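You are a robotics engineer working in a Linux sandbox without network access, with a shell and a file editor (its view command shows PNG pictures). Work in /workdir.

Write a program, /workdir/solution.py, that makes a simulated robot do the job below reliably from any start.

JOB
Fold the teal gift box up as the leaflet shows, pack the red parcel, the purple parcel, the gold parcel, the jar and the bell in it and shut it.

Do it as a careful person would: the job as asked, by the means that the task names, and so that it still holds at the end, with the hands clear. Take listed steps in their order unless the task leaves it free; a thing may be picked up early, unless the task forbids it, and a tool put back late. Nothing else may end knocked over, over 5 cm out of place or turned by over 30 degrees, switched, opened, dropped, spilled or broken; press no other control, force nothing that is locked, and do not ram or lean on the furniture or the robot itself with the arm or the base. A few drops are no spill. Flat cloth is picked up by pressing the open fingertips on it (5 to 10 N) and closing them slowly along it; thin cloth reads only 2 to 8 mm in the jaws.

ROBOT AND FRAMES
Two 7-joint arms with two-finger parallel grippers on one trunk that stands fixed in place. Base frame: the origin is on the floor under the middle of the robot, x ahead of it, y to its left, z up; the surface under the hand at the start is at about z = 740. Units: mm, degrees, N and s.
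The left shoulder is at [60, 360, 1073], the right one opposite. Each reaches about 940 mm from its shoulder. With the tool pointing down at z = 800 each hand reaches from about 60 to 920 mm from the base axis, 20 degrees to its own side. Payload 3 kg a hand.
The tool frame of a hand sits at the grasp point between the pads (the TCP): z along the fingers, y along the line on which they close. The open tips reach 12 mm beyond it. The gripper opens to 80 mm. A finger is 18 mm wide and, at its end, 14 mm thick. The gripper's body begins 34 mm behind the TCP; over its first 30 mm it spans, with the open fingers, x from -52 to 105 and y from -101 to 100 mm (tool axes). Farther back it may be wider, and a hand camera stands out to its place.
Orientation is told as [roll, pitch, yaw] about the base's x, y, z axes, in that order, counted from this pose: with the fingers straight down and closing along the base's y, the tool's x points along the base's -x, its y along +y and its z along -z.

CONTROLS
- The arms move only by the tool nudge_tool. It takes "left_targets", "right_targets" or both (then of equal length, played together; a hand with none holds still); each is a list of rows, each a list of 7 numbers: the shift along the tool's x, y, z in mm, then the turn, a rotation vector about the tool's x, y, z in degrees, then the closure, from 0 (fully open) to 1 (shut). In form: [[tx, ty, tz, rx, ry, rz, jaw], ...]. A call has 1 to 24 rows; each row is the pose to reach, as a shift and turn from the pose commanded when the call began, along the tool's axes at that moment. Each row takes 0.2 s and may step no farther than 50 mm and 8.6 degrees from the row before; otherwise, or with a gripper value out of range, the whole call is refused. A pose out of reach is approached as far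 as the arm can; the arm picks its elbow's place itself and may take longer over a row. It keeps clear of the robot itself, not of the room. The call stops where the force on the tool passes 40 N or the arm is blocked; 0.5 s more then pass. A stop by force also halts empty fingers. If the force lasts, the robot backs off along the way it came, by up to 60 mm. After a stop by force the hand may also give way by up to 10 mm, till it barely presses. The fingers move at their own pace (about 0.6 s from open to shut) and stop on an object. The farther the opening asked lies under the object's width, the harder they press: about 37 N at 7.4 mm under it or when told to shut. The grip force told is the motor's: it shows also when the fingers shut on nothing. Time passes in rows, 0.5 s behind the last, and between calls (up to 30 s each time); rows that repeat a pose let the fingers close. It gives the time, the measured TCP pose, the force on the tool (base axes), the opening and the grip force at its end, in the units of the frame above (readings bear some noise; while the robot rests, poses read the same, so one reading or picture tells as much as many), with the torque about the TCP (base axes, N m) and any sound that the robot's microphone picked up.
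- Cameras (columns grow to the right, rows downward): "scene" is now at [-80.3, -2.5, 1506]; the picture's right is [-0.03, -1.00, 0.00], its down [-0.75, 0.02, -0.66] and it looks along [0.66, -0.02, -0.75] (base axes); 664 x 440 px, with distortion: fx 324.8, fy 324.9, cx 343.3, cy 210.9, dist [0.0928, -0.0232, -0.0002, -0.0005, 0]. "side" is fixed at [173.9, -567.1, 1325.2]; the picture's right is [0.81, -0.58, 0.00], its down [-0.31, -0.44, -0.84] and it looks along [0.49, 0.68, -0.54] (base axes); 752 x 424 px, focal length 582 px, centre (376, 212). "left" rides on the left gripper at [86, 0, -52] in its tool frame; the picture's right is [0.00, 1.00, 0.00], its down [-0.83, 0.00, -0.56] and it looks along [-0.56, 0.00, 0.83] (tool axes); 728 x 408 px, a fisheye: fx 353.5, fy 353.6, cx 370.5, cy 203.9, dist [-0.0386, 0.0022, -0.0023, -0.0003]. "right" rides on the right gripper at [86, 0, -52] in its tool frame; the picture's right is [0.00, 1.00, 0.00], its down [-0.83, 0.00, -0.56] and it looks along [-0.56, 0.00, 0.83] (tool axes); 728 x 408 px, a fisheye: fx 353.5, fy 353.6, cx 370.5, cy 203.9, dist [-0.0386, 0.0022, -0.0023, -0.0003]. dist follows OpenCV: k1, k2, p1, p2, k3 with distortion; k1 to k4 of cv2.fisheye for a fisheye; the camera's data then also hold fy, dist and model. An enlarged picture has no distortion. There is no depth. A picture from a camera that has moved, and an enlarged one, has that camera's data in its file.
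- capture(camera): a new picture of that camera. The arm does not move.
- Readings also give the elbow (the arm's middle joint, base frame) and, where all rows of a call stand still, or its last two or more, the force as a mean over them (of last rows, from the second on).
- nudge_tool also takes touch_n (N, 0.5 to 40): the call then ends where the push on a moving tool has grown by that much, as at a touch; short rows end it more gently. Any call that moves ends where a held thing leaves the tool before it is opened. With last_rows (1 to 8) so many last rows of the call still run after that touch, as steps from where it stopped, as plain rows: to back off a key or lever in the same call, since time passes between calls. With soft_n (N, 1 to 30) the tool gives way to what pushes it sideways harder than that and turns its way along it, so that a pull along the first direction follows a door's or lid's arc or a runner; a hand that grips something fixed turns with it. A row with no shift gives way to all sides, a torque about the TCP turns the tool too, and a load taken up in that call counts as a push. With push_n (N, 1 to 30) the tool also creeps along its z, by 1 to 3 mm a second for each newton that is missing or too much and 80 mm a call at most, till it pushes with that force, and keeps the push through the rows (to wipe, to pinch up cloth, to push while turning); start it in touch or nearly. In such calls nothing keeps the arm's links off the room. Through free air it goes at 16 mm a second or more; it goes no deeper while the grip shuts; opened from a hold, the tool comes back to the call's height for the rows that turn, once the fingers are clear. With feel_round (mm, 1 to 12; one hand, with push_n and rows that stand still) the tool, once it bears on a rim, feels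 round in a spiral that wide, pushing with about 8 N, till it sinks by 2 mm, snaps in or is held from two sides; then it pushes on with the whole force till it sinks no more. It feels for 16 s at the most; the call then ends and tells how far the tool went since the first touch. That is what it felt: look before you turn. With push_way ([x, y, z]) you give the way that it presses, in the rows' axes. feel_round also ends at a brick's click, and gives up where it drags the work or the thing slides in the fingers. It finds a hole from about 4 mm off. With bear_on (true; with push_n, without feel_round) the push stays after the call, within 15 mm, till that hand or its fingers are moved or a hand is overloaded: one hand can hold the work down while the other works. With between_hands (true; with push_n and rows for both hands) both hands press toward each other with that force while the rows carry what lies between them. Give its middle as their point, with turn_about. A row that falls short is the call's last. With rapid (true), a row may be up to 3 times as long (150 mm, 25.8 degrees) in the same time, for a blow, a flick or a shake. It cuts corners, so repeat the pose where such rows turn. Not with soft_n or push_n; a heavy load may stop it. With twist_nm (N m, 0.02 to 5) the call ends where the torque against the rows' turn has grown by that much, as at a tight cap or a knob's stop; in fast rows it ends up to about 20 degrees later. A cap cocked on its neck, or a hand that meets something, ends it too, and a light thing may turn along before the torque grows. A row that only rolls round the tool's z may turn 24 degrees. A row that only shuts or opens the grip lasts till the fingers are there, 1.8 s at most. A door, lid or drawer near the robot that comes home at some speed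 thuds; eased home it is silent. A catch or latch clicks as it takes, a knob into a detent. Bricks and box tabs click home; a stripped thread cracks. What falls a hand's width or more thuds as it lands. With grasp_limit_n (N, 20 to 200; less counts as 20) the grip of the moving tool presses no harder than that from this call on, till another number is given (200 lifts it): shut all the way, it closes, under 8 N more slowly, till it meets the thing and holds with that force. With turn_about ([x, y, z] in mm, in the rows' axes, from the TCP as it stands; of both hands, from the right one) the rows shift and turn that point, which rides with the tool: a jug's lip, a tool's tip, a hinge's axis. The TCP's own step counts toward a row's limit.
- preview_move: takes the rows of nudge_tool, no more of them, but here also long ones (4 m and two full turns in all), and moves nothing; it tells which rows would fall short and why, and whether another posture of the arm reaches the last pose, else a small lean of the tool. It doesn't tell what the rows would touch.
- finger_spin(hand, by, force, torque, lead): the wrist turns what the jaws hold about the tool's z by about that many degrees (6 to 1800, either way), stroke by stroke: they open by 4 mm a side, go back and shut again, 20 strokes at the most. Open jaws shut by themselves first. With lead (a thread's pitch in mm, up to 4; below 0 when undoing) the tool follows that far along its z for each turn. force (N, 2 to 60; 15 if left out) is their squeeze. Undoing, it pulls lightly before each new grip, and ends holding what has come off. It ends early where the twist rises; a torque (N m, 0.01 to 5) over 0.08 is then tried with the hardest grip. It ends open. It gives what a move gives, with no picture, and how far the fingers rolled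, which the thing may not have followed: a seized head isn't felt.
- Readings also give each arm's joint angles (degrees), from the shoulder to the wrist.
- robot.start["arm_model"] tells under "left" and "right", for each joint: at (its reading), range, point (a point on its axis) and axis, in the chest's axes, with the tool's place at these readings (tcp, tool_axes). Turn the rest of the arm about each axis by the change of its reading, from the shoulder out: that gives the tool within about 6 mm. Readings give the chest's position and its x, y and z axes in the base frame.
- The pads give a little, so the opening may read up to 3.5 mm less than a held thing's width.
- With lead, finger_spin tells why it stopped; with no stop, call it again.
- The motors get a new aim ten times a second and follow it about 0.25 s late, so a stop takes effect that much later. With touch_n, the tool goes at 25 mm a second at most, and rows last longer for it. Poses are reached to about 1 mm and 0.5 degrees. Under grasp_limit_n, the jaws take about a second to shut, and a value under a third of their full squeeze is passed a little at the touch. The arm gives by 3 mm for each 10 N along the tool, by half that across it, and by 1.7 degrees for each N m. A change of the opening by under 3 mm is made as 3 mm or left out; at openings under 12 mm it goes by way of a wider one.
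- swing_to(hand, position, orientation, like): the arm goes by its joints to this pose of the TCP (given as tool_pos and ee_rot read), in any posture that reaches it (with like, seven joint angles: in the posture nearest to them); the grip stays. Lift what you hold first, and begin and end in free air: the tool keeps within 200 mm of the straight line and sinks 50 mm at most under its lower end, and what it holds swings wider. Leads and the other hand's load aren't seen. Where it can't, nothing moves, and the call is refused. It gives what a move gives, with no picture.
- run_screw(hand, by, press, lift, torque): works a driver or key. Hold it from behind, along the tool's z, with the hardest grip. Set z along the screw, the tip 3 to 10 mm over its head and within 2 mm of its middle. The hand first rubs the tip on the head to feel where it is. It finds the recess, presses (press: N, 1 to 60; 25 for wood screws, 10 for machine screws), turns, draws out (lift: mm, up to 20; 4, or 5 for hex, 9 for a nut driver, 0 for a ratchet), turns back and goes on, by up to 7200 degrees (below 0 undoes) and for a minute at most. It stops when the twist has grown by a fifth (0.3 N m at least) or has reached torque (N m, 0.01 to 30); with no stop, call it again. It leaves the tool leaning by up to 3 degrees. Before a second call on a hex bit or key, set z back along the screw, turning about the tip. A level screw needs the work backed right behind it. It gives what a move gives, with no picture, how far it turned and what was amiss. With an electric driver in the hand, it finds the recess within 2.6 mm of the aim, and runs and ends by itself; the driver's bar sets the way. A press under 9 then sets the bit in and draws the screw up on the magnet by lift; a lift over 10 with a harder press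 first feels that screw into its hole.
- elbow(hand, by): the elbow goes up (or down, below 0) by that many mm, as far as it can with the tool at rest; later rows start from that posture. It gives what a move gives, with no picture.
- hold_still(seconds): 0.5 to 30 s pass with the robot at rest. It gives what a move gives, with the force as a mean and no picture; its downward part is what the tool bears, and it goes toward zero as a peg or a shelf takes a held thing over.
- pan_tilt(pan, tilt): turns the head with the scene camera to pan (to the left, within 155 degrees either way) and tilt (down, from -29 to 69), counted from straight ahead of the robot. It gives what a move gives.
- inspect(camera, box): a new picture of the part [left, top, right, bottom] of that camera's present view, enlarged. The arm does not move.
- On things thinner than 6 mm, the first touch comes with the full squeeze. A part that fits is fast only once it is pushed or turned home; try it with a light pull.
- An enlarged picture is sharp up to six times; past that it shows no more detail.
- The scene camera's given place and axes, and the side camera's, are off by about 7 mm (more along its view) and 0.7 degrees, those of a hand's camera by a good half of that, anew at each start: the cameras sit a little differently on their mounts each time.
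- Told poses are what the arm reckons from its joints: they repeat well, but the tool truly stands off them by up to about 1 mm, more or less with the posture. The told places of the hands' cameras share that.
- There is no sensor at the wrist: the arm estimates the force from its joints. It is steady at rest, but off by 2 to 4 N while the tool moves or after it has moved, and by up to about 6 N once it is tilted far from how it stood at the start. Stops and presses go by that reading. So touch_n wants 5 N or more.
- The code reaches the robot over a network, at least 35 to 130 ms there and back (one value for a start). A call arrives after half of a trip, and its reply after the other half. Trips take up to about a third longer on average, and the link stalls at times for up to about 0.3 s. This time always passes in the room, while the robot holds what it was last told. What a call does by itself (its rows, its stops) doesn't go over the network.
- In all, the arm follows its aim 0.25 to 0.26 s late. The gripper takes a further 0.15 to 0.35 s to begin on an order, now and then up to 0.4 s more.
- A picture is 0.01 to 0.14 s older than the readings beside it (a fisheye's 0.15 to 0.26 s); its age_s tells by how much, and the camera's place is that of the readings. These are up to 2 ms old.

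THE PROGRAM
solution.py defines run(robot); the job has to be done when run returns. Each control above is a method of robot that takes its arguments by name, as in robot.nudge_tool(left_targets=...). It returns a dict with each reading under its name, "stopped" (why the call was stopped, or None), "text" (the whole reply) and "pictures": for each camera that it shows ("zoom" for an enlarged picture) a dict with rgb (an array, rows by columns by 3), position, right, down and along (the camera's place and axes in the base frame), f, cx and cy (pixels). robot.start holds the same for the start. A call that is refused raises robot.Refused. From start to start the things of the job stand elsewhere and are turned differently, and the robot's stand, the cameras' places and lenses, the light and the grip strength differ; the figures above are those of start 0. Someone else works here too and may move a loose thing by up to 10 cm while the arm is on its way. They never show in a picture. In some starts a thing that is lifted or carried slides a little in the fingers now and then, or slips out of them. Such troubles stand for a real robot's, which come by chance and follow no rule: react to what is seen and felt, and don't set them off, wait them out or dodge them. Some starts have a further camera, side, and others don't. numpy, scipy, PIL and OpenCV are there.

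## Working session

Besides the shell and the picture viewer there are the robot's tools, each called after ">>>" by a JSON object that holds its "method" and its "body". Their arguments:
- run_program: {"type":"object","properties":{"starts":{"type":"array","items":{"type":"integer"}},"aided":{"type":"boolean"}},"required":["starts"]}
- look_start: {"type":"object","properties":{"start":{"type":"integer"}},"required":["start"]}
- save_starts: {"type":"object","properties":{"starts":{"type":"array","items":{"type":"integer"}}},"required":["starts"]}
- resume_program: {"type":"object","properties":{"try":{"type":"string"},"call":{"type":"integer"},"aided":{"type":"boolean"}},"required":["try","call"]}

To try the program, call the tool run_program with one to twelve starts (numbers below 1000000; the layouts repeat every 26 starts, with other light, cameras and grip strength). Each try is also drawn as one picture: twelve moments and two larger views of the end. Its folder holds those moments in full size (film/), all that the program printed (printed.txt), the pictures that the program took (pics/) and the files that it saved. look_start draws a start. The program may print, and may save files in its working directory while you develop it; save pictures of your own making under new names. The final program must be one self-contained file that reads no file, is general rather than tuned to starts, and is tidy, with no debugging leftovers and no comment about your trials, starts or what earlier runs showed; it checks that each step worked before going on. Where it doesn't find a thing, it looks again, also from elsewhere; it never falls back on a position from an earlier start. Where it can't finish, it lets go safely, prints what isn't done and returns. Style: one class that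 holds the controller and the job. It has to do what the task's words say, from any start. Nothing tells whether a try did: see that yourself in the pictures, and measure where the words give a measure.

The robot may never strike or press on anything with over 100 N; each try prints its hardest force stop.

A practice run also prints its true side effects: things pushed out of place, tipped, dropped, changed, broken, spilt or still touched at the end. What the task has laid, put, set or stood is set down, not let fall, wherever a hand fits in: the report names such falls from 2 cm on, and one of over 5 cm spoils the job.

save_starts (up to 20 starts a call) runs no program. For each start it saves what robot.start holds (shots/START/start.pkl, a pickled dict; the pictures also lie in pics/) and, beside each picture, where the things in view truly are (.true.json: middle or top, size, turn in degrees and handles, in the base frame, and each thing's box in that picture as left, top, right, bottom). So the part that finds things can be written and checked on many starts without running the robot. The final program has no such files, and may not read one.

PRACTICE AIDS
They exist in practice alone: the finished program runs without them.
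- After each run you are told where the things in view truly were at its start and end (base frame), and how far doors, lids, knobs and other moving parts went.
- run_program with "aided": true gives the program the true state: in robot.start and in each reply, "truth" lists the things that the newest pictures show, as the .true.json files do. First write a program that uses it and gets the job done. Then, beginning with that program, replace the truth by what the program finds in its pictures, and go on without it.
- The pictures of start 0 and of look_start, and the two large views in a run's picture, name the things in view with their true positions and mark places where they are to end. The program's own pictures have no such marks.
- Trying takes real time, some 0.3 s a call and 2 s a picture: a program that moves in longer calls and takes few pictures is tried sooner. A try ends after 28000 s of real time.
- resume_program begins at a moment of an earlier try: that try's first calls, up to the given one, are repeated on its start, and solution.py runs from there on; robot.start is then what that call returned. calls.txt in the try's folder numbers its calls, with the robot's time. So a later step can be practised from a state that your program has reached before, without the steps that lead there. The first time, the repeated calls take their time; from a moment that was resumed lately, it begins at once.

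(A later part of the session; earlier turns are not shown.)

>>> {"method": "run_program", "body": {"starts": [3000,3001,3002,3003,3004,3005,3006,3007,3008,3009,3010,3011]}}

```text
start 3000: the program ran to its end; ended at 775 s after 502 calls; force stops 0; side effects: none; picture: runs/115_start3000/film.png
truly, at the start (base frame, mm): teal gift box middle [603.0, 225.0, 741.0], turned 27.0 degrees; red parcel middle [748.0, -289.0, 757.0], turned 54.0 degrees; teal gift box inside top [602.0, 226.0, 743.0], turned 27.0 degrees; purple parcel middle [605.0, -95.0, 757.0], turned 17.0 degrees; gold parcel middle [742.0, -109.0, 757.0], turned -35.0 degrees; jar middle [483.0, -126.0, 756.0], turned -85.0 degrees; bell middle [486.0, -238.0, 757.0], turned -94.0 degrees; teal gift box left side middle [475.0, 158.0, 741.0], turned to 0.0 degrees (shut 90.0, open 0.0); teal gift box back wall middle [559.0, 311.0, 741.0], turned to -0.0 degrees (shut 90.0, open 0.0); teal gift box left back ear middle [431.0, 244.0, 741.0], turned to 0.0 degrees (shut 90.0, open 0.0); teal gift box front wall middle [648.0, 139.0, 741.0], turned to -0.0 degrees (shut 90.0, open 0.0); teal gift box left front ear middle [521.0, 70.0, 741.0], turned to -0.0 degrees (shut 90.0, open 0.0); teal gift box wall top middle [660.0, 116.0, 741.0], turned to -0.0 degrees (shut 90.0, open 0.0); teal gift box inner wall middle [671.0, 93.0, 741.0], turned to -0.0 degrees (shut 90.0, open 0.0); teal gift box lid middle [516.0, 392.0, 741.0], turned to -0.0 degrees (shut 90.0, open 0.0); teal gift box left lid wing middle [396.0, 332.0, 741.0], turned to 0.0 degrees (shut 90.0, open 0.0)
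truly, at the end (base frame, mm): teal gift box middle [485.0, 178.0, 741.0], turned -91.0 degrees; red parcel middle [491.0, 258.0, 760.0], turned -1.0 degrees; teal gift box inside top [487.0, 178.0, 743.0], turned -91.0 degrees; purple parcel middle [490.0, 208.0, 760.0], turned -1.0 degrees; gold parcel middle [489.0, 107.0, 760.0], turned -1.0 degrees; jar middle [464.0, 157.0, 759.0], turned -65.0 degrees; bell middle [516.0, 156.0, 760.0], turned -61.0 degrees; rattle middle [473.0, 615.0, 780.0], turned -90.0 degrees; red wheel with axle middle [518.0, -520.0, 768.0], turned -69.0 degrees; red wheel with axle middle [598.0, -520.0, 768.0], turned -69.0 degrees; yellow seat middle [503.0, -395.0, 751.0], turned 3.0 degrees; red saddle middle [598.0, -395.0, 760.0], turned -5.0 degrees; silver parcel middle [473.0, 730.0, 757.0], turned -88.0 degrees; wooden elephant middle [714.0, -502.0, 791.0], turned -86.0 degrees; teal gift box left side middle [486.0, 300.0, 764.0], turned to 90.6 degrees (shut 90.0, open 0.0); teal gift box left lid wing middle [491.0, 296.0, 767.0], turned to 87.7 degrees (shut 90.0, open 0.0)
truly, parts that move: teal gift box left side turns from 90 (shut) to 0 (open) degrees: 0 at the start, 0 to 159.4 on the way, 90.6 at the end; teal gift box back wall turns from 90 (shut) to 0 (open) degrees: -0 at the start, -1.4 to 90.5 on the way, 87.3 at the end; teal gift box left back ear turns from 90 (shut) to 0 (open) degrees: 0 at the start, -74.4 to 164.6 on the way, 89.4 at the end; teal gift box front wall turns from 90 (shut) to 0 (open) degrees: -0 at the start, -0.1 to 91.2 on the way, 89.4 at the end; teal gift box left front ear turns from 90 (shut) to 0 (open) degrees: -0 at the start, -74.5 to 158.5 on the way, 89.6 at the end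; teal gift box wall top turns from 90 (shut) to 0 (open) degrees: -0 at the start, -0 to 99 on the way, 82.2 at the end; teal gift box inner wall turns from 90 (shut) to 0 (open) degrees: -0 at the start, -0 to 108 on the way, 96.8 at the end; teal gift box lid turns from 90 (shut) to 0 (open) degrees: -0 at the start, -0.2 to 94.8 on the way, 94.8 at the end
rock: the side's edge is not between the fingers
Done.

start 3001: the program ran to its end; ended at 809 s after 529 calls; force stops 0; side effects: wish parcel gold broken; wish parcel gold was dropped, not set down; gold parcel was let fall 5 cm into its place; picture: runs/115_start3001/film.png
truly, at the start (base frame, mm): teal gift box middle [643.0, 152.0, 741.0], turned 8.0 degrees; red parcel middle [519.0, -153.0, 757.0], turned 127.0 degrees; teal gift box inside top [643.0, 153.0, 743.0], turned 8.0 degrees; purple parcel middle [649.0, -58.0, 757.0], turned -178.0 degrees; gold parcel middle [903.0, -130.0, 757.0], turned 158.0 degrees; jar middle [765.0, -83.0, 756.0], turned -78.0 degrees; bell middle [681.0, -207.0, 757.0], turned 112.0 degrees; red saddle middle [648.0, -345.0, 760.0], turned -5.0 degrees; teal gift box back wall middle [630.0, 247.0, 741.0], turned to -0.0 degrees (shut 90.0, open 0.0); yellow seat middle [553.0, -345.0, 751.0], turned 3.0 degrees; teal gift box left back ear middle [487.0, 227.0, 741.0], turned to 0.0 degrees (shut 90.0, open 0.0); teal gift box left side middle [500.0, 131.0, 741.0], turned to 0.0 degrees (shut 90.0, open 0.0); red wheel with axle middle [648.0, -470.0, 768.0], turned -69.0 degrees; teal gift box lid middle [617.0, 338.0, 741.0], turned to 0.0 degrees (shut 90.0, open 0.0); red wheel with axle middle [568.0, -470.0, 768.0], turned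 -69.0 degrees; teal gift box front wall middle [657.0, 56.0, 741.0], turned to -0.0 degrees (shut 90.0, open 0.0)
truly, at the end (base frame, mm): teal gift box middle [548.0, 200.0, 741.0], turned -90.0 degrees; red parcel middle [553.0, 275.0, 760.0], turned 180.0 degrees; teal gift box inside top [550.0, 200.0, 743.0], turned -90.0 degrees; purple parcel middle [549.0, 207.0, 760.0], turned 180.0 degrees; gold parcel middle [908.0, -112.0, 757.0], turned -175.0 degrees; jar middle [765.0, -83.0, 756.0], turned -78.0 degrees; bell middle [681.0, -207.0, 757.0], turned 112.0 degrees; rattle middle [523.0, 665.0, 780.0], turned -90.0 degrees; red wheel with axle middle [568.0, -470.0, 768.0], turned -69.0 degrees; red wheel with axle middle [648.0, -470.0, 768.0], turned -69.0 degrees; yellow seat middle [553.0, -345.0, 751.0], turned 3.0 degrees; teal gift box left side middle [548.0, 320.0, 764.0], turned to 91.6 degrees (shut 90.0, open 0.0); teal gift box left front ear middle [477.0, 292.0, 763.0], turned to 89.6 degrees (shut 90.0, open 0.0); silver parcel middle [523.0, 780.0, 757.0], turned -88.0 degrees; teal gift box left lid wing middle [704.0, 327.0, 826.0], turned to 51.5 degrees (shut 90.0, open 0.0); red saddle middle [648.0, -345.0, 760.0], turned -5.0 degrees
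truly, parts that move: teal gift box back wall turns from 90 (shut) to 0 (open) degrees: -0 at the start, -1.5 to 47.4 on the way, 38.9 at the end; teal gift box left back ear turns from 90 (shut) to 0 (open) degrees: 0 at the start, -74 to 159.8 on the way, 88.8 at the end; teal gift box left side turns from 90 (shut) to 0 (open) degrees: 0 at the start, 0 to 159.3 on the way, 91.6 at the end; teal gift box lid turns from 90 (shut) to 0 (open) degrees: 0 at the start, -0.1 to 12.3 on the way, 0.1 at the end; teal gift box front wall turns from 90 (shut) to 0 (open) degrees: -0 at the start, -0.2 to 91.2 on the way, 89.4 at the end; teal gift box lid flap turns from 90 (shut) to 0 (open) degrees: 0 at the start, -2.3 to 106.1 on the way, 59.4 at the end; teal gift box left lid wing turns from 90 (shut) to 0 (open) degrees: 0 at the start, 0 to 93.3 on the way, 51.5 at the end; teal gift box right back ear turns from 90 (shut) to 0 (open) degrees: 0 at the start, -72.3 to 160.4 on the way, 89.2 at the end
prise: the side has slipped out
rock: the side's edge has slipped off the finger
pack_presents: stopped in row 3 (right hand): the held thing left the tool; the commanded pose is now the measured one
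pack_presents: the gold parcel is not in the grip
pack_presents: the gold parcel is not in the grip
pack_presents: the gold parcel is not in the grip
pack_presents: the gold parcel is not in the grip
pack_presents: the gold parcel is not in the grip
pack_presents: the gold parcel is not in the grip
pack_presents: the gold parcel is not in the grip
pack_presents: the gold parcel is not in the grip
pack_presents: the gold parcel is not in the grip
pack_presents: the gold parcel is not in the grip
pack_presents: the gold parcel is not in the grip
Not done: pack the presents; shut the box

start 3002: the program ran to its end; ended at 848 s after 571 calls; force stops 0; side effects: none; picture: runs/115_start3002/film.png
truly, at the start (base frame, mm): teal gift box middle [601.0, 323.0, 741.0], turned 14.0 degrees; red parcel middle [496.0, 24.0, 757.0], turned -20.0 degrees; teal gift box inside top [601.0, 324.0, 743.0], turned 14.0 degrees; purple parcel middle [595.0, -87.0, 757.0], turned -45.0 degrees; gold parcel middle [774.0, 47.0, 757.0], turned -115.0 degrees; jar middle [817.0, -78.0, 756.0], turned 142.0 degrees; bell middle [698.0, -48.0, 757.0], turned -92.0 degrees; red saddle middle [598.0, -245.0, 760.0], turned -5.0 degrees; teal gift box back wall middle [578.0, 417.0, 741.0], turned to -0.0 degrees (shut 90.0, open 0.0); yellow seat middle [503.0, -245.0, 751.0], turned 3.0 degrees; teal gift box lid middle [556.0, 505.0, 741.0], turned to 0.0 degrees (shut 90.0, open 0.0); teal gift box left back ear middle [439.0, 381.0, 741.0], turned to 0.0 degrees (shut 90.0, open 0.0); teal gift box left side middle [462.0, 288.0, 741.0], turned to 0.0 degrees (shut 90.0, open 0.0); red wheel with axle middle [518.0, -370.0, 768.0], turned -69.0 degrees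; red wheel with axle middle [598.0, -370.0, 768.0], turned -69.0 degrees; teal gift box front wall middle [625.0, 229.0, 741.0], turned to -0.0 degrees (shut 90.0, open 0.0)
truly, at the end (base frame, mm): teal gift box middle [485.0, 290.0, 741.0], turned -91.0 degrees; red parcel middle [491.0, 368.0, 760.0], turned 0.0 degrees; teal gift box inside top [487.0, 290.0, 743.0], turned -91.0 degrees; purple parcel middle [498.0, 318.0, 760.0], turned -180.0 degrees; gold parcel middle [495.0, 217.0, 760.0], turned -180.0 degrees; jar middle [467.0, 267.0, 759.0], turned 168.0 degrees; bell middle [520.0, 268.0, 760.0], turned -68.0 degrees; teal gift box left lid wing middle [491.0, 407.0, 766.0], turned to 87.7 degrees (shut 90.0, open 0.0); teal gift box left side middle [486.0, 411.0, 764.0], turned to 90.7 degrees (shut 90.0, open 0.0); teal gift box left front ear middle [415.0, 383.0, 764.0], turned to 89.6 degrees (shut 90.0, open 0.0); teal gift box left back ear middle [557.0, 385.0, 764.0], turned to 89.4 degrees (shut 90.0, open 0.0); red wheel with axle middle [518.0, -370.0, 768.0], turned -69.0 degrees; rattle middle [473.0, 765.0, 780.0], turned -90.0 degrees; red wheel with axle middle [598.0, -370.0, 768.0], turned -69.0 degrees; teal gift box lid middle [492.0, 289.0, 783.0], turned to 95.3 degrees (shut 90.0, open 0.0); teal gift box wall top middle [414.0, 290.0, 787.0], turned to 82.1 degrees (shut 90.0, open 0.0)
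truly, parts that move: teal gift box back wall turns from 90 (shut) to 0 (open) degrees: -0 at the start, -1.4 to 90.5 on the way, 87.4 at the end; teal gift box lid turns from 90 (shut) to 0 (open) degrees: 0 at the start, -0.1 to 95.3 on the way, 95.3 at the end; teal gift box left back ear turns from 90 (shut) to 0 (open) degrees: 0 at the start, -75 to 159.3 on the way, 89.4 at the end; teal gift box left side turns from 90 (shut) to 0 (open) degrees: 0 at the start, 0 to 159.6 on the way, 90.7 at the end; teal gift box front wall turns from 90 (shut) to 0 (open) degrees: -0 at the start, -0.2 to 91.3 on the way, 89.4 at the end; teal gift box lid flap turns from 90 (shut) to 0 (open) degrees: 0 at the start, -2.7 to 116.3 on the way, 84.3 at the end; teal gift box left lid wing turns from 90 (shut) to 0 (open) degrees: 0 at the start, -0.5 to 93.2 on the way, 87.7 at the end; teal gift box right lid wing turns from 90 (shut) to 0 (open) degrees: 0 at the start, 0 to 100.1 on the way, 87.8 at the end
pack_presents: the purple parcel has been moved
Done.

start 3003: the program ran to its end; ended at 1075 s after 660 calls; force stops 1, the hardest at 41 N; side effects: none; picture: runs/115_start3003/film.png
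truly, at the start (base frame, mm): teal gift box middle [402.0, 179.0, 741.0], turned 19.0 degrees; red parcel middle [299.0, -54.0, 757.0], turned -152.0 degrees; teal gift box inside top [401.0, 180.0, 743.0], turned 19.0 degrees; purple parcel middle [625.0, -159.0, 757.0], turned -20.0 degrees; gold parcel middle [253.0, -198.0, 757.0], turned 94.0 degrees; jar middle [460.0, -80.0, 756.0], turned -15.0 degrees; bell middle [456.0, -173.0, 757.0], turned 2.0 degrees; wish box leaflet middle [716.0, 140.0, 873.0], turned -91.0 degrees; teal gift box right front ear middle [570.0, 132.0, 741.0], turned to -0.0 degrees (shut 90.0, open 0.0); teal gift box right side middle [538.0, 226.0, 741.0], turned to 0.0 degrees (shut 90.0, open 0.0); wooden elephant middle [514.0, -452.0, 791.0], turned -86.0 degrees; teal gift box wall top middle [441.0, 63.0, 741.0], turned to -0.0 degrees (shut 90.0, open 0.0); teal gift box front wall middle [433.0, 87.0, 741.0], turned to -0.0 degrees (shut 90.0, open 0.0); teal gift box inner wall middle [450.0, 39.0, 741.0], turned to 0.0 degrees (shut 90.0, open 0.0); teal gift box right back ear middle [506.0, 317.0, 741.0], turned to 0.0 degrees (shut 90.0, open 0.0); red saddle middle [398.0, -345.0, 760.0], turned -5.0 degrees
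truly, at the end (base frame, mm): teal gift box middle [364.0, 130.0, 741.0], turned -91.0 degrees; red parcel middle [370.0, 207.0, 760.0], turned 179.0 degrees; teal gift box inside top [365.0, 129.0, 743.0], turned -91.0 degrees; purple parcel middle [368.0, 157.0, 760.0], turned -1.0 degrees; gold parcel middle [371.0, 57.0, 760.0], turned -1.0 degrees; jar middle [343.0, 107.0, 759.0], turned 3.0 degrees; bell middle [395.0, 108.0, 760.0], turned 26.0 degrees; wooden elephant middle [514.0, -452.0, 791.0], turned -86.0 degrees; red wheel with axle middle [398.0, -470.0, 768.0], turned -69.0 degrees; red wheel with axle middle [318.0, -470.0, 768.0], turned -69.0 degrees; red saddle middle [398.0, -345.0, 760.0], turned -5.0 degrees; toy elephant cart leaflet middle [737.0, -670.0, 873.0], turned -90.0 degrees; hamper tray middle [453.0, 740.0, 755.0], turned -90.0 degrees; folded teal t-shirt middle [451.0, 785.0, 754.0], turned -90.0 degrees; yellow seat middle [303.0, -345.0, 751.0], turned 3.0 degrees; teal gift box left lid wing middle [371.0, 247.0, 766.0], turned to 87.8 degrees (shut 90.0, open 0.0)
truly, parts that move: teal gift box right front ear turns from 90 (shut) to 0 (open) degrees: -0 at the start, -75 to 159.7 on the way, 89.6 at the end; teal gift box right side turns from 90 (shut) to 0 (open) degrees: 0 at the start, 0 to 159.6 on the way, 91 at the end; teal gift box wall top turns from 90 (shut) to 0 (open) degrees: -0 at the start, -0 to 99.2 on the way, 83.3 at the end; teal gift box front wall turns from 90 (shut) to 0 (open) degrees: -0 at the start, -0 to 91.4 on the way, 89.4 at the end; teal gift box inner wall turns from 90 (shut) to 0 (open) degrees: 0 at the start, 0 to 103.4 on the way, 95.7 at the end; teal gift box right back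 ear turns from 90 (shut) to 0 (open) degrees: 0 at the start, -74.9 to 162.6 on the way, 89.4 at the end; teal gift box right lid wing turns from 90 (shut) to 0 (open) degrees: 0 at the start, 0 to 98.8 on the way, 87.8 at the end; teal gift box lid flap turns from 90 (shut) to 0 (open) degrees: 0 at the start, -2.6 to 115.1 on the way, 84.2 at the end
fold_side: stopped in row 4 (left hand): the force on the tool passed its limit at 41 N (the readings are from after the stop); the commanded pose is now the measured one
Done.

start 3004: the program ran to its end; ended at 742 s after 491 calls; force stops 0; side effects: none; picture: runs/115_start3004/film.png
truly, at the start (base frame, mm): teal gift box middle [557.0, 154.0, 741.0], turned 14.0 degrees; red parcel middle [775.0, -287.0, 757.0], turned -75.0 degrees; teal gift box inside top [557.0, 156.0, 743.0], turned 14.0 degrees; purple parcel middle [591.0, -122.0, 757.0], turned -80.0 degrees; gold parcel middle [717.0, -150.0, 757.0], turned -84.0 degrees; jar middle [520.0, -267.0, 756.0], turned 157.0 degrees; bell middle [820.0, -150.0, 757.0], turned 93.0 degrees; red saddle middle [598.0, -395.0, 760.0], turned -5.0 degrees; teal gift box back wall middle [534.0, 248.0, 741.0], turned to -0.0 degrees (shut 90.0, open 0.0); yellow seat middle [503.0, -395.0, 751.0], turned 3.0 degrees; teal gift box front wall middle [580.0, 60.0, 741.0], turned to -0.0 degrees (shut 90.0, open 0.0); teal gift box wall top middle [587.0, 35.0, 741.0], turned to -0.0 degrees (shut 90.0, open 0.0); teal gift box left side middle [417.0, 119.0, 741.0], turned to 0.0 degrees (shut 90.0, open 0.0); teal gift box right side middle [697.0, 188.0, 741.0], turned to 0.0 degrees (shut 90.0, open 0.0); teal gift box inner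 wall middle [593.0, 10.0, 741.0], turned to -0.0 degrees (shut 90.0, open 0.0); teal gift box left back ear middle [395.0, 213.0, 741.0], turned to 0.0 degrees (shut 90.0, open 0.0)
truly, at the end (base frame, mm): teal gift box middle [492.0, 144.0, 741.0], turned -89.0 degrees; red parcel middle [500.0, 223.0, 760.0], turned -179.0 degrees; teal gift box inside top [493.0, 144.0, 743.0], turned -89.0 degrees; purple parcel middle [498.0, 173.0, 760.0], turned -179.0 degrees; gold parcel middle [502.0, 75.0, 760.0], turned -179.0 degrees; jar middle [474.0, 122.0, 759.0], turned -164.0 degrees; bell middle [525.0, 124.0, 760.0], turned 130.0 degrees; rattle middle [473.0, 615.0, 780.0], turned -90.0 degrees; red wheel with axle middle [518.0, -520.0, 768.0], turned -69.0 degrees; red wheel with axle middle [598.0, -520.0, 768.0], turned -69.0 degrees; yellow seat middle [503.0, -395.0, 751.0], turned 3.0 degrees; red saddle middle [598.0, -395.0, 760.0], turned -5.0 degrees; wooden elephant middle [714.0, -502.0, 791.0], turned -86.0 degrees; silver parcel middle [473.0, 730.0, 757.0], turned -88.0 degrees; hamper tray middle [653.0, 690.0, 755.0], turned -90.0 degrees; folded teal t-shirt middle [651.0, 735.0, 754.0], turned -90.0 degrees
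truly, parts that move: teal gift box back wall turns from 90 (shut) to 0 (open) degrees: -0 at the start, -1.4 to 90.5 on the way, 87.5 at the end; teal gift box front wall turns from 90 (shut) to 0 (open) degrees: -0 at the start, -0 to 91.2 on the way, 89.4 at the end; teal gift box wall top turns from 90 (shut) to 0 (open) degrees: -0 at the start, -0 to 99.1 on the way, 81.3 at the end; teal gift box left side turns from 90 (shut) to 0 (open) degrees: 0 at the start, 0 to 159.5 on the way, 91.2 at the end; teal gift box right side turns from 90 (shut) to 0 (open) degrees: 0 at the start, 0 to 158.8 on the way, 90.2 at the end; teal gift box inner wall turns from 90 (shut) to 0 (open) degrees: -0 at the start, -0 to 103.2 on the way, 97.7 at the end; teal gift box left back ear turns from 90 (shut) to 0 (open) degrees: 0 at the start, -74.7 to 159.6 on the way, 89.4 at the end; teal gift box lid flap turns from 90 (shut) to 0 (open) degrees: 0 at the start, -2.4 to 114.8 on the way, 85.1 at the end
Done.

start 3005: the program ran to its end; ended at 779 s after 533 calls; force stops 1, the hardest at 40 N; side effects: none; picture: runs/115_start3005/film.png
truly, at the start (base frame, mm): teal gift box middle [712.0, 212.0, 741.0], turned 17.0 degrees; red parcel middle [594.0, -11.0, 757.0], turned 12.0 degrees; teal gift box inside top [712.0, 214.0, 743.0], turned 17.0 degrees; purple parcel middle [690.0, -199.0, 757.0], turned 44.0 degrees; gold parcel middle [812.0, -119.0, 757.0], turned 54.0 degrees; jar middle [731.0, -17.0, 756.0], turned 89.0 degrees; bell middle [603.0, -94.0, 757.0], turned 66.0 degrees; teal gift box left back ear middle [546.0, 261.0, 741.0], turned to 0.0 degrees (shut 90.0, open 0.0); teal gift box left lid wing middle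 [528.0, 355.0, 741.0], turned to 0.0 degrees (shut 90.0, open 0.0); teal gift box left side middle [575.0, 170.0, 741.0], turned to 0.0 degrees (shut 90.0, open 0.0); teal gift box back wall middle [684.0, 305.0, 741.0], turned to -0.0 degrees (shut 90.0, open 0.0); teal gift box lid middle [656.0, 392.0, 741.0], turned to 0.0 degrees (shut 90.0, open 0.0); teal gift box lid flap middle [631.0, 475.0, 741.0], turned to 0.0 degrees (shut 90.0, open 0.0); red saddle middle [648.0, -295.0, 760.0], turned -5.0 degrees; teal gift box left front ear middle [604.0, 75.0, 741.0], turned to -0.0 degrees (shut 90.0, open 0.0); yellow seat middle [553.0, -295.0, 751.0], turned 3.0 degrees
truly, at the end (base frame, mm): teal gift box middle [542.0, 245.0, 741.0], turned -91.0 degrees; red parcel middle [549.0, 325.0, 760.0], turned -1.0 degrees; teal gift box inside top [544.0, 245.0, 743.0], turned -91.0 degrees; purple parcel middle [548.0, 274.0, 760.0], turned -1.0 degrees; gold parcel middle [548.0, 175.0, 760.0], turned 0.0 degrees; jar middle [522.0, 223.0, 759.0], turned 111.0 degrees; bell middle [575.0, 223.0, 760.0], turned 89.0 degrees; rattle middle [523.0, 715.0, 780.0], turned -90.0 degrees; red wheel with axle middle [568.0, -420.0, 768.0], turned -69.0 degrees; teal gift box left side middle [544.0, 366.0, 764.0], turned to 91.1 degrees (shut 90.0, open 0.0); teal gift box left lid wing middle [549.0, 362.0, 766.0], turned to 87.8 degrees (shut 90.0, open 0.0); teal gift box left front ear middle [473.0, 338.0, 763.0], turned to 89.6 degrees (shut 90.0, open 0.0); red wheel with axle middle [648.0, -420.0, 768.0], turned -69.0 degrees; teal gift box left back ear middle [614.0, 339.0, 763.0], turned to 89.4 degrees (shut 90.0, open 0.0); yellow seat middle [553.0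, -295.0, 751.0], turned 3.0 degrees; teal gift box wall top middle [471.0, 246.0, 787.0], turned to 82.3 degrees (shut 90.0, open 0.0)
truly, parts that move: teal gift box left back ear turns from 90 (shut) to 0 (open) degrees: 0 at the start, -72.1 to 161.2 on the way, 89.4 at the end; teal gift box left lid wing turns from 90 (shut) to 0 (open) degrees: 0 at the start, 0 to 95.1 on the way, 87.8 at the end; teal gift box left side turns from 90 (shut) to 0 (open) degrees: 0 at the start, 0 to 158.7 on the way, 91.1 at the end; teal gift box back wall turns from 90 (shut) to 0 (open) degrees: -0 at the start, -1.4 to 90.5 on the way, 87.4 at the end; teal gift box lid turns from 90 (shut) to 0 (open) degrees: 0 at the start, -0.1 to 95.4 on the way, 95.4 at the end; teal gift box lid flap turns from 90 (shut) to 0 (open) degrees: 0 at the start, -2.3 to 116.8 on the way, 84.2 at the end; teal gift box left front ear turns from 90 (shut) to 0 (open) degrees: -0 at the start, -72.1 to 159.3 on the way, 89.6 at the end; teal gift box front wall turns from 90 (shut) to 0 (open) degrees: -0 at the start, -0.1 to 91.2 on the way, 89.4 at the end
rock: stopped in row 1 (left hand): the force on the tool passed its limit at 40 N (the readings are from after the stop); the commanded pose is now the measured one
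Done.

start 3006: the program ran to its end; ended at 754 s after 513 calls; force stops 0; side effects: none; picture: runs/115_start3006/film.png
truly, at the start (base frame, mm): teal gift box middle [494.0, 215.0, 741.0], turned -5.0 degrees; red parcel middle [560.0, -41.0, 757.0], turned 110.0 degrees; teal gift box inside top [494.0, 217.0, 743.0], turned -5.0 degrees; purple parcel middle [629.0, -195.0, 757.0], turned 131.0 degrees; gold parcel middle [670.0, -65.0, 757.0], turned -3.0 degrees; jar middle [416.0, -87.0, 756.0], turned 151.0 degrees; bell middle [771.0, -152.0, 757.0], turned -109.0 degrees; red saddle middle [548.0, -295.0, 760.0], turned -5.0 degrees; wooden elephant middle [664.0, -402.0, 791.0], turned -86.0 degrees; red wheel with axle middle [548.0, -420.0, 768.0], turned -69.0 degrees; teal gift box back wall middle [502.0, 311.0, 741.0], turned to -0.0 degrees (shut 90.0, open 0.0); yellow seat middle [453.0, -295.0, 751.0], turned 3.0 degrees; teal gift box front wall middle [486.0, 118.0, 741.0], turned to -0.0 degrees (shut 90.0, open 0.0); red wheel with axle middle [468.0, -420.0, 768.0], turned -69.0 degrees; teal gift box left side middle [351.0, 227.0, 741.0], turned to 0.0 degrees (shut 90.0, open 0.0); teal gift box wall top middle [484.0, 93.0, 741.0], turned to -0.0 degrees (shut 90.0, open 0.0)
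truly, at the end (base frame, mm): teal gift box middle [473.0, 293.0, 741.0], turned -92.0 degrees; red parcel middle [483.0, 371.0, 760.0], turned -2.0 degrees; teal gift box inside top [475.0, 293.0, 743.0], turned -92.0 degrees; purple parcel middle [478.0, 321.0, 760.0], turned 178.0 degrees; gold parcel middle [476.0, 220.0, 760.0], turned -2.0 degrees; jar middle [453.0, 272.0, 759.0], turned 163.0 degrees; bell middle [505.0, 271.0, 760.0], turned -78.0 degrees; teal gift box left lid wing middle [482.0, 410.0, 769.0], turned to 87.8 degrees (shut 90.0, open 0.0); teal gift box left side middle [478.0, 414.0, 764.0], turned to 90.9 degrees (shut 90.0, open 0.0); red wheel with axle middle [468.0, -420.0, 768.0], turned -69.0 degrees; rattle middle [423.0, 715.0, 780.0], turned -90.0 degrees; red wheel with axle middle [548.0, -420.0, 768.0], turned -69.0 degrees; teal gift box left back ear middle [548.0, 386.0, 764.0], turned to 89.4 degrees (shut 90.0, open 0.0); teal gift box left front ear middle [406.0, 388.0, 764.0], turned to 89.6 degrees (shut 90.0, open 0.0); wooden elephant middle [664.0, -402.0, 791.0], turned -86.0 degrees; teal gift box lid middle [481.0, 293.0, 786.0], turned to 93.4 degrees (shut 90.0, open 0.0)
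truly, parts that move: teal gift box back wall turns from 90 (shut) to 0 (open) degrees: -0 at the start, -1.4 to 90.5 on the way, 87.2 at the end; teal gift box front wall turns from 90 (shut) to 0 (open) degrees: -0 at the start, -0 to 91.3 on the way, 89.4 at the end; teal gift box left side turns from 90 (shut) to 0 (open) degrees: 0 at the start, 0 to 159.3 on the way, 90.9 at the end; teal gift box wall top turns from 90 (shut) to 0 (open) degrees: -0 at the start, -0 to 99.2 on the way, 81.9 at the end; teal gift box lid flap turns from 90 (shut) to 0 (open) degrees: 0 at the start, -2.5 to 114.6 on the way, 86.2 at the end; teal gift box lid turns from 90 (shut) to 0 (open) degrees: 0 at the start, -0.1 to 93.4 on the way, 93.4 at the end; teal gift box left lid wing turns from 90 (shut) to 0 (open) degrees: 0 at the start, 0 to 93.6 on the way, 87.8 at the end; teal gift box right lid wing turns from 90 (shut) to 0 (open) degrees: 0 at the start, -0.1 to 100.1 on the way, 87.9 at the end
rock: the side's edge has slipped off the finger
Done.

start 3007: the program ran to its end; ended at 749 s after 497 calls; force stops 0; side effects: none; picture: runs/115_start3007/film.png
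truly, at the start (base frame, mm): teal gift box middle [674.0, 111.0, 741.0], turned 7.0 degrees; red parcel middle [553.0, -191.0, 757.0], turned -28.0 degrees; teal gift box inside top [674.0, 112.0, 743.0], turned 7.0 degrees; purple parcel middle [681.0, -176.0, 757.0], turned -63.0 degrees; gold parcel middle [566.0, -303.0, 757.0], turned 28.0 degrees; jar middle [681.0, -283.0, 756.0], turned -132.0 degrees; bell middle [788.0, -197.0, 757.0], turned -123.0 degrees; teal gift box left back ear middle [519.0, 188.0, 741.0], turned to 0.0 degrees (shut 90.0, open 0.0); teal gift box back wall middle [662.0, 207.0, 741.0], turned to -0.0 degrees (shut 90.0, open 0.0); teal gift box left side middle [531.0, 93.0, 741.0], turned to 0.0 degrees (shut 90.0, open 0.0); teal gift box left lid wing middle [517.0, 283.0, 741.0], turned to 0.0 degrees (shut 90.0, open 0.0); teal gift box lid middle [650.0, 298.0, 741.0], turned to 0.0 degrees (shut 90.0, open 0.0); teal gift box left front ear middle [544.0, -6.0, 741.0], turned to -0.0 degrees (shut 90.0, open 0.0); teal gift box front wall middle [687.0, 15.0, 741.0], turned to -0.0 degrees (shut 90.0, open 0.0); teal gift box wall top middle [690.0, -11.0, 741.0], turned to -0.0 degrees (shut 90.0, open 0.0); yellow seat middle [553.0, -445.0, 751.0], turned 3.0 degrees
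truly, at the end (base frame, mm): teal gift box middle [540.0, 156.0, 741.0], turned -91.0 degrees; red parcel middle [546.0, 235.0, 760.0], turned -1.0 degrees; teal gift box inside top [542.0, 156.0, 743.0], turned -91.0 degrees; purple parcel middle [543.0, 185.0, 760.0], turned -1.0 degrees; gold parcel middle [545.0, 84.0, 760.0], turned -1.0 degrees; jar middle [520.0, 135.0, 759.0], turned -89.0 degrees; bell middle [572.0, 136.0, 760.0], turned -86.0 degrees; rattle middle [523.0, 565.0, 780.0], turned -90.0 degrees; red wheel with axle middle [568.0, -570.0, 768.0], turned -69.0 degrees; yellow seat middle [553.0, -445.0, 751.0], turned 3.0 degrees; silver parcel middle [523.0, 680.0, 757.0], turned -88.0 degrees; red wheel with axle middle [648.0, -570.0, 768.0], turned -69.0 degrees; red saddle middle [648.0, -445.0, 760.0], turned -5.0 degrees; wooden elephant middle [764.0, -552.0, 791.0], turned -86.0 degrees; hamper tray middle [703.0, 640.0, 755.0], turned -90.0 degrees; teal gift box left side middle [542.0, 277.0, 764.0], turned to 90.9 degrees (shut 90.0, open 0.0)
truly, parts that move: teal gift box left back ear turns from 90 (shut) to 0 (open) degrees: 0 at the start, -74.6 to 159.7 on the way, 89.4 at the end; teal gift box back wall turns from 90 (shut) to 0 (open) degrees: -0 at the start, -1.7 to 90.5 on the way, 87.3 at the end; teal gift box left side turns from 90 (shut) to 0 (open) degrees: 0 at the start, 0 to 159.5 on the way, 90.9 at the end; teal gift box left lid wing turns from 90 (shut) to 0 (open) degrees: 0 at the start, 0 to 93.6 on the way, 87.8 at the end; teal gift box lid turns from 90 (shut) to 0 (open) degrees: 0 at the start, -0.1 to 94.8 on the way, 94.8 at the end; teal gift box left front ear turns from 90 (shut) to 0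 (open) degrees: -0 at the start, -74.6 to 156.8 on the way, 89.6 at the end; teal gift box front wall turns from 90 (shut) to 0 (open) degrees: -0 at the start, -0.1 to 90.9 on the way, 89.4 at the end; teal gift box wall top turns from 90 (shut) to 0 (open) degrees: -0 at the start, -0.1 to 99.3 on the way, 82.2 at the end
rock: the side's edge is not between the fingers
rock: the side's edge is not between the fingers
Done.

start 3008: the program ran to its end; ended at 781 s after 514 calls; force stops 0; side effects: none; picture: runs/115_start3008/film.png
truly, at the start (base frame, mm): teal gift box middle [629.0, 172.0, 741.0], turned 28.0 degrees; red parcel middle [530.0, -164.0, 757.0], turned 60.0 degrees; teal gift box inside top [628.0, 173.0, 743.0], turned 28.0 degrees; purple parcel middle [652.0, -197.0, 757.0], turned -30.0 degrees; gold parcel middle [758.0, -132.0, 757.0], turned -84.0 degrees; jar middle [757.0, -26.0, 756.0], turned 14.0 degrees; bell middle [772.0, -255.0, 757.0], turned -52.0 degrees; red saddle middle [648.0, -395.0, 760.0], turned -5.0 degrees; yellow seat middle [553.0, -395.0, 751.0], turned 3.0 degrees; teal gift box left side middle [501.0, 105.0, 741.0], turned to 0.0 degrees (shut 90.0, open 0.0); teal gift box left back ear middle [457.0, 191.0, 741.0], turned to 0.0 degrees (shut 90.0, open 0.0); teal gift box back wall middle [584.0, 258.0, 741.0], turned to -0.0 degrees (shut 90.0, open 0.0); teal gift box left front ear middle [547.0, 17.0, 741.0], turned to -0.0 degrees (shut 90.0, open 0.0); teal gift box front wall middle [673.0, 86.0, 741.0], turned to -0.0 degrees (shut 90.0, open 0.0); red wheel with axle middle [568.0, -520.0, 768.0], turned -69.0 degrees; teal gift box left lid wing middle [421.0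, 279.0, 741.0], turned to 0.0 degrees (shut 90.0, open 0.0)
truly, at the end (base frame, mm): teal gift box middle [542.0, 215.0, 741.0], turned -89.0 degrees; red parcel middle [546.0, 295.0, 760.0], turned 0.0 degrees; teal gift box inside top [544.0, 215.0, 743.0], turned -89.0 degrees; purple parcel middle [544.0, 245.0, 760.0], turned 1.0 degrees; gold parcel middle [547.0, 145.0, 760.0], turned -179.0 degrees; jar middle [519.0, 195.0, 759.0], turned 39.0 degrees; rattle middle [523.0, 615.0, 780.0], turned -90.0 degrees; red wheel with axle middle [568.0, -520.0, 768.0], turned -69.0 degrees; red wheel with axle middle [648.0, -520.0, 768.0], turned -69.0 degrees; yellow seat middle [553.0, -395.0, 751.0], turned 3.0 degrees; silver parcel middle [523.0, 730.0, 757.0], turned -88.0 degrees; teal gift box left side middle [540.0, 336.0, 764.0], turned to 91.2 degrees (shut 90.0, open 0.0); teal gift box left lid wing middle [545.0, 333.0, 767.0], turned to 87.8 degrees (shut 90.0, open 0.0); red saddle middle [648.0, -395.0, 760.0], turned -5.0 degrees; teal gift box left front ear middle [470.0, 307.0, 763.0], turned to 89.6 degrees (shut 90.0, open 0.0); wooden elephant middle [764.0, -502.0, 791.0], turned -86.0 degrees
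truly, parts that move: teal gift box left side turns from 90 (shut) to 0 (open) degrees: 0 at the start, 0 to 159.1 on the way, 91.2 at the end; teal gift box left back ear turns from 90 (shut) to 0 (open) degrees: 0 at the start, -73.4 to 160.2 on the way, 89.4 at the end; teal gift box back wall turns from 90 (shut) to 0 (open) degrees: -0 at the start, -1.5 to 90.5 on the way, 87.3 at the end; teal gift box left front ear turns from 90 (shut) to 0 (open) degrees: -0 at the start, -73.5 to 158.2 on the way, 89.6 at the end; teal gift box front wall turns from 90 (shut) to 0 (open) degrees: -0 at the start, -0.8 to 91.1 on the way, 89.4 at the end; teal gift box left lid wing turns from 90 (shut) to 0 (open) degrees: 0 at the start, 0 to 98.1 on the way, 87.8 at the end; teal gift box lid flap turns from 90 (shut) to 0 (open) degrees: 0 at the start, -1.9 to 113.8 on the way, 84.8 at the end; teal gift box lid turns from 90 (shut) to 0 (open) degrees: -0 at the start, -0.2 to 94.8 on the way, 94.8 at the end
Done.

start 3009: the program crashed; ended at 250 s after 171 calls; force stops 1, the hardest at 40 N; side effects: wish box is still touched; picture: runs/115_start3009/film.png
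truly, at the start (base frame, mm): teal gift box middle [709.0, 256.0, 741.0], turned 23.0 degrees; red parcel middle [593.0, -125.0, 757.0], turned 109.0 degrees; teal gift box inside top [708.0, 258.0, 743.0], turned 23.0 degrees; purple parcel middle [686.0, -49.0, 757.0], turned -86.0 degrees; gold parcel middle [787.0, -179.0, 757.0], turned -170.0 degrees; jar middle [781.0, -78.0, 756.0], turned -134.0 degrees; bell middle [578.0, 6.0, 757.0], turned -14.0 degrees; teal gift box left back ear middle [539.0, 289.0, 741.0], turned to 0.0 degrees (shut 90.0, open 0.0); teal gift box left side middle [576.0, 201.0, 741.0], turned to 0.0 degrees (shut 90.0, open 0.0); teal gift box left lid wing middle [511.0, 381.0, 741.0], turned to 0.0 degrees (shut 90.0, open 0.0); teal gift box left front ear middle [614.0, 109.0, 741.0], turned to -0.0 degrees (shut 90.0, open 0.0); teal gift box back wall middle [671.0, 345.0, 741.0], turned to -0.0 degrees (shut 90.0, open 0.0); red saddle middle [698.0, -345.0, 760.0], turned -5.0 degrees; teal gift box lid middle [636.0, 430.0, 741.0], turned to 0.0 degrees (shut 90.0, open 0.0); yellow seat middle [603.0, -345.0, 751.0], turned 3.0 degrees; teal gift box lid flap middle [603.0, 510.0, 741.0], turned to 0.0 degrees (shut 90.0, open 0.0)
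truly, at the end (base frame, mm): teal gift box middle [583.0, 201.0, 741.0], turned -90.0 degrees; red parcel middle [593.0, -125.0, 757.0], turned 109.0 degrees; teal gift box inside top [585.0, 201.0, 743.0], turned -90.0 degrees; purple parcel middle [688.0, -120.0, 757.0], turned -86.0 degrees; gold parcel middle [787.0, -179.0, 757.0], turned -170.0 degrees; jar middle [781.0, -78.0, 756.0], turned -134.0 degrees; bell middle [689.0, -205.0, 757.0], turned -14.0 degrees; teal gift box left side middle [584.0, 336.0, 759.0], turned to 51.3 degrees (shut 90.0, open 0.0); teal gift box back wall middle [680.0, 200.0, 741.0], turned to 0.1 degrees (shut 90.0, open 0.0); teal gift box left back ear middle [680.0, 336.0, 759.0], turned to 0.1 degrees (shut 90.0, open 0.0); teal gift box right side middle [583.0, 65.0, 759.0], turned to 50.0 degrees (shut 90.0, open 0.0); teal gift box front wall middle [487.0, 201.0, 742.0], turned to 0.1 degrees (shut 90.0, open 0.0); teal gift box left front ear middle [485.0, 337.0, 759.0], turned to 0.0 degrees (shut 90.0, open 0.0); teal gift box right back ear middle [679.0, 65.0, 759.0], turned to 0.7 degrees (shut 90.0, open 0.0); teal gift box wall top middle [461.0, 201.0, 742.0], turned to -0.0 degrees (shut 90.0, open 0.0); teal gift box right front ear middle [484.0, 65.0, 759.0], turned to 0.2 degrees (shut 90.0, open 0.0)
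truly, parts that move: teal gift box left back ear turns from 90 (shut) to 0 (open) degrees: 0 at the start, 0 to 0.1 on the way, 0.1 at the end; teal gift box left side turns from 90 (shut) to 0 (open) degrees: 0 at the start, 0 to 99.6 on the way, 51.3 at the end; teal gift box left lid wing turns from 90 (shut) to 0 (open) degrees: 0 at the start, 0 to 0 on the way, 0 at the end; teal gift box left front ear turns from 90 (shut) to 0 (open) degrees: -0 at the start, -0 to -0 on the way, 0 at the end; teal gift box back wall turns from 90 (shut) to 0 (open) degrees: -0 at the start, -0.2 to 0.1 on the way, 0.1 at the end; teal gift box lid turns from 90 (shut) to 0 (open) degrees: 0 at the start, -0.1 to 0.1 on the way, -0 at the end; teal gift box lid flap turns from 90 (shut) to 0 (open) degrees: 0 at the start, 0 to 0 on the way, -0 at the end; teal gift box right side turns from 90 (shut) to 0 (open) degrees: 0 at the start, 0 to 96.1 on the way, 50 at the end
rock: stopped in row 4 (right hand): the force on the tool passed its limit at 40 N (the readings are from after the stop); the commanded pose is now the measured one
Traceback (most recent call last):
  File "solution.py", line 1732, in run
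    GiftBoxJob(robot).run()
    ~~~~~~~~~~~~~~~~~~~~~^^
  File "solution.py", line 1725, in run
    while steps and any(self.attempt(*steps[0][2:]) for _ in range(steps[0][1])):
                    ~~~^^^^^^^^^^^^^^^^^^^^^^^^^^^^^^^^^^^^^^^^^^^^^^^^^^^^^^^^^
  File "solution.py", line 1725, in <genexpr>
    while steps and any(self.attempt(*steps[0][2:]) for _ in range(steps[0][1])):
                        ~~~~~~~~~~~~^^^^^^^^^^^^^^^
  File "solution.py", line 663, in attempt
    step(*arguments)
    ~~~~^^^^^^^^^^^^
  File "solution.py", line 1081, in fold_side
    self.hold_down(-side, -side * 62, back + 16)
    ~~~~~~~~~~~~~~^^^^^^^^^^^^^^^^^^^^^^^^^^^^^^
  File "solution.py", line 1008, in hold_down
    self.confirm()
    ~~~~~~~~~~~~^^
  File "solution.py", line 726, in confirm
    check(self.look() < 9, 'the box has been moved')
          ~~~~~~~~~^^
  File "solution.py", line 713, in look
    fits = [(self.match_box(self.views(), creases or {}), self.place, self.angle)]
             ~~~~~~~~~~~~~~^^^^^^^^^^^^^^^^^^^^^^^^^^^^^
  File "solution.py", line 694, in match_box
    self.fit(views, [], (16, 12, 8, 5), ignored=creases)
    ~~~~~~~~^^^^^^^^^^^^^^^^^^^^^^^^^^^^^^^^^^^^^^^^^^^^
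  File "solution.py", line 353, in fit
    gap = self.offsets(view, points, across, radius)
  File "solution.py", line 320, in offsets
    profile = self.sample(view, view['teal'],
  File "solution.py", line 208, in sample
    return cv2.remap(image, pixels, None, cv2.INTER_LINEAR)
           ~~~~~~~~~^^^^^^^^^^^^^^^^^^^^^^^^^^^^^^^^^^^^^^^
cv2.error: OpenCV(4.12.0) /io/opencv/modules/imgproc/src/imgwarp.cpp:1703: error: (-215:Assertion failed) !_map1.empty() in function 'remap'

start 3010: the program ran to its end; ended at 881 s after 559 calls; force stops 0; side effects: none; picture: runs/115_start3010/film.png
truly, at the start (base frame, mm): teal gift box middle [716.0, 222.0, 741.0], turned -1.0 degrees; red parcel middle [679.0, -84.0, 757.0], turned -72.0 degrees; teal gift box inside top [716.0, 223.0, 743.0], turned -1.0 degrees; purple parcel middle [697.0, -227.0, 757.0], turned -68.0 degrees; gold parcel middle [885.0, -185.0, 757.0], turned 151.0 degrees; jar middle [613.0, -191.0, 756.0], turned 149.0 degrees; bell middle [778.0, -214.0, 757.0], turned -80.0 degrees; teal gift box left side middle [572.0, 224.0, 741.0], turned to 0.0 degrees (shut 90.0, open 0.0); teal gift box left back ear middle [574.0, 321.0, 741.0], turned to 0.0 degrees (shut 90.0, open 0.0); teal gift box left front ear middle [570.0, 125.0, 741.0], turned to -0.0 degrees (shut 90.0, open 0.0); teal gift box back wall middle [718.0, 319.0, 741.0], turned to -0.0 degrees (shut 90.0, open 0.0); teal gift box front wall middle [714.0, 125.0, 741.0], turned to -0.0 degrees (shut 90.0, open 0.0); teal gift box left lid wing middle [585.0, 415.0, 741.0], turned to 0.0 degrees (shut 90.0, open 0.0); teal gift box wall top middle [713.0, 99.0, 741.0], turned to -0.0 degrees (shut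 90.0, open 0.0); teal gift box inner wall middle [713.0, 74.0, 741.0], turned to 0.0 degrees (shut 90.0, open 0.0); teal gift box lid middle [719.0, 410.0, 741.0], turned to 0.0 degrees (shut 90.0, open 0.0)
truly, at the end (base frame, mm): teal gift box middle [627.0, 216.0, 741.0], turned -91.0 degrees; red parcel middle [635.0, 293.0, 760.0], turned 179.0 degrees; teal gift box inside top [629.0, 216.0, 743.0], turned -91.0 degrees; purple parcel middle [631.0, 243.0, 760.0], turned -1.0 degrees; gold parcel middle [633.0, 143.0, 760.0], turned 179.0 degrees; jar middle [606.0, 194.0, 759.0], turned -180.0 degrees; bell middle [658.0, 193.0, 760.0], turned -43.0 degrees; rattle middle [623.0, 665.0, 780.0], turned -90.0 degrees; red wheel with axle middle [668.0, -470.0, 768.0], turned -69.0 degrees; teal gift box left front ear middle [558.0, 309.0, 764.0], turned to 89.6 degrees (shut 90.0, open 0.0); teal gift box left side middle [630.0, 337.0, 764.0], turned to 90.9 degrees (shut 90.0, open 0.0); teal gift box left lid wing middle [634.0, 333.0, 768.0], turned to 87.8 degrees (shut 90.0, open 0.0); yellow seat middle [653.0, -345.0, 751.0], turned 3.0 degrees; red wheel with axle middle [748.0, -470.0, 768.0], turned -69.0 degrees; silver parcel middle [623.0, 780.0, 757.0], turned -88.0 degrees; teal gift box wall top middle [556.0, 217.0, 787.0], turned to 82.2 degrees (shut 90.0, open 0.0)
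truly, parts that move: teal gift box left side turns from 90 (shut) to 0 (open) degrees: 0 at the start, 0 to 158.7 on the way, 90.9 at the end; teal gift box left back ear turns from 90 (shut) to 0 (open) degrees: 0 at the start, -72.1 to 160.3 on the way, 89.4 at the end; teal gift box left front ear turns from 90 (shut) to 0 (open) degrees: -0 at the start, -72.1 to 161.4 on the way, 89.6 at the end; teal gift box back wall turns from 90 (shut) to 0 (open) degrees: -0 at the start, -1.5 to 90.5 on the way, 87.6 at the end; teal gift box front wall turns from 90 (shut) to 0 (open) degrees: -0 at the start, -0.1 to 91.2 on the way, 89.4 at the end; teal gift box left lid wing turns from 90 (shut) to 0 (open) degrees: 0 at the start, 0 to 93.9 on the way, 87.8 at the end; teal gift box wall top turns from 90 (shut) to 0 (open) degrees: -0 at the start, -0 to 99.1 on the way, 82.2 at the end; teal gift box inner wall turns from 90 (shut) to 0 (open) degrees: 0 at the start, 0 to 109.3 on the way, 96.8 at the end
Done.

start 3011: the program ran to its end; ended at 801 s after 550 calls; force stops 1, the hardest at 40 N; side effects: none; picture: runs/115_start3011/film.png
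truly, at the start (base frame, mm): teal gift box middle [656.0, 169.0, 741.0], turned -29.0 degrees; red parcel middle [548.0, -86.0, 757.0], turned 163.0 degrees; teal gift box inside top [657.0, 171.0, 743.0], turned -29.0 degrees; purple parcel middle [646.0, -215.0, 757.0], turned -10.0 degrees; gold parcel middle [792.0, -71.0, 757.0], turned -147.0 degrees; jar middle [526.0, -219.0, 756.0], turned -113.0 degrees; bell middle [685.0, -89.0, 757.0], turned 24.0 degrees; yellow seat middle [553.0, -345.0, 751.0], turned 3.0 degrees; red saddle middle [648.0, -345.0, 760.0], turned -5.0 degrees; teal gift box left side middle [530.0, 238.0, 741.0], turned to 0.0 degrees (shut 90.0, open 0.0); teal gift box left back ear middle [576.0, 323.0, 741.0], turned to 0.0 degrees (shut 90.0, open 0.0); red wheel with axle middle [568.0, -470.0, 768.0], turned -69.0 degrees; red wheel with axle middle [648.0, -470.0, 768.0], turned -69.0 degrees; teal gift box left front ear middle [482.0, 151.0, 741.0], turned to -0.0 degrees (shut 90.0, open 0.0); teal gift box back wall middle [703.0, 254.0, 741.0], turned to -0.0 degrees (shut 90.0, open 0.0); teal gift box left lid wing middle [630.0, 401.0, 741.0], turned to 0.0 degrees (shut 90.0, open 0.0)
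truly, at the end (base frame, mm): teal gift box middle [541.0, 198.0, 741.0], turned -90.0 degrees; red parcel middle [547.0, 279.0, 760.0], turned 179.0 degrees; teal gift box inside top [543.0, 198.0, 743.0], turned -90.0 degrees; purple parcel middle [544.0, 228.0, 760.0], turned -1.0 degrees; gold parcel middle [547.0, 128.0, 760.0], turned 179.0 degrees; jar middle [521.0, 177.0, 759.0], turned -80.0 degrees; bell middle [574.0, 177.0, 760.0], turned 50.0 degrees; rattle middle [523.0, 665.0, 780.0], turned -90.0 degrees; red wheel with axle middle [568.0, -470.0, 768.0], turned -69.0 degrees; red wheel with axle middle [648.0, -470.0, 768.0], turned -69.0 degrees; yellow seat middle [553.0, -345.0, 751.0], turned 3.0 degrees; teal gift box left side middle [542.0, 319.0, 764.0], turned to 90.9 degrees (shut 90.0, open 0.0); teal gift box left lid wing middle [547.0, 316.0, 767.0], turned to 87.8 degrees (shut 90.0, open 0.0); teal gift box left front ear middle [471.0, 291.0, 764.0], turned to 89.6 degrees (shut 90.0, open 0.0); silver parcel middle [523.0, 780.0, 757.0], turned -88.0 degrees; red saddle middle [648.0, -345.0, 760.0], turned -5.0 degrees
truly, parts that move: teal gift box left side turns from 90 (shut) to 0 (open) degrees: 0 at the start, 0 to 158.5 on the way, 90.9 at the end; teal gift box left back ear turns from 90 (shut) to 0 (open) degrees: 0 at the start, -71.5 to 161.1 on the way, 89.4 at the end; teal gift box left front ear turns from 90 (shut) to 0 (open) degrees: -0 at the start, -71.6 to 159.1 on the way, 89.6 at the end; teal gift box back wall turns from 90 (shut) to 0 (open) degrees: -0 at the start, -1.6 to 90.5 on the way, 87.3 at the end; teal gift box left lid wing turns from 90 (shut) to 0 (open) degrees: 0 at the start, 0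 to 94 on the way, 87.8 at the end; teal gift box lid turns from 90 (shut) to 0 (open) degrees: 0 at the start, -0.1 to 94.8 on the way, 94.8 at the end; teal gift box front wall turns from 90 (shut) to 0 (open) degrees: -0 at the start, -0 to 91.1 on the way, 89.4 at the end; teal gift box right back ear turns from 90 (shut) to 0 (open) degrees: 0 at the start, -72.4 to 160.3 on the way, 89.4 at the end
rock: the side's edge has slipped off the finger
fold_side: stopped in row 4 (left hand): the force on the tool passed its limit at 40 N (the readings are from after the stop); the commanded pose is now the measured one
Done.
```

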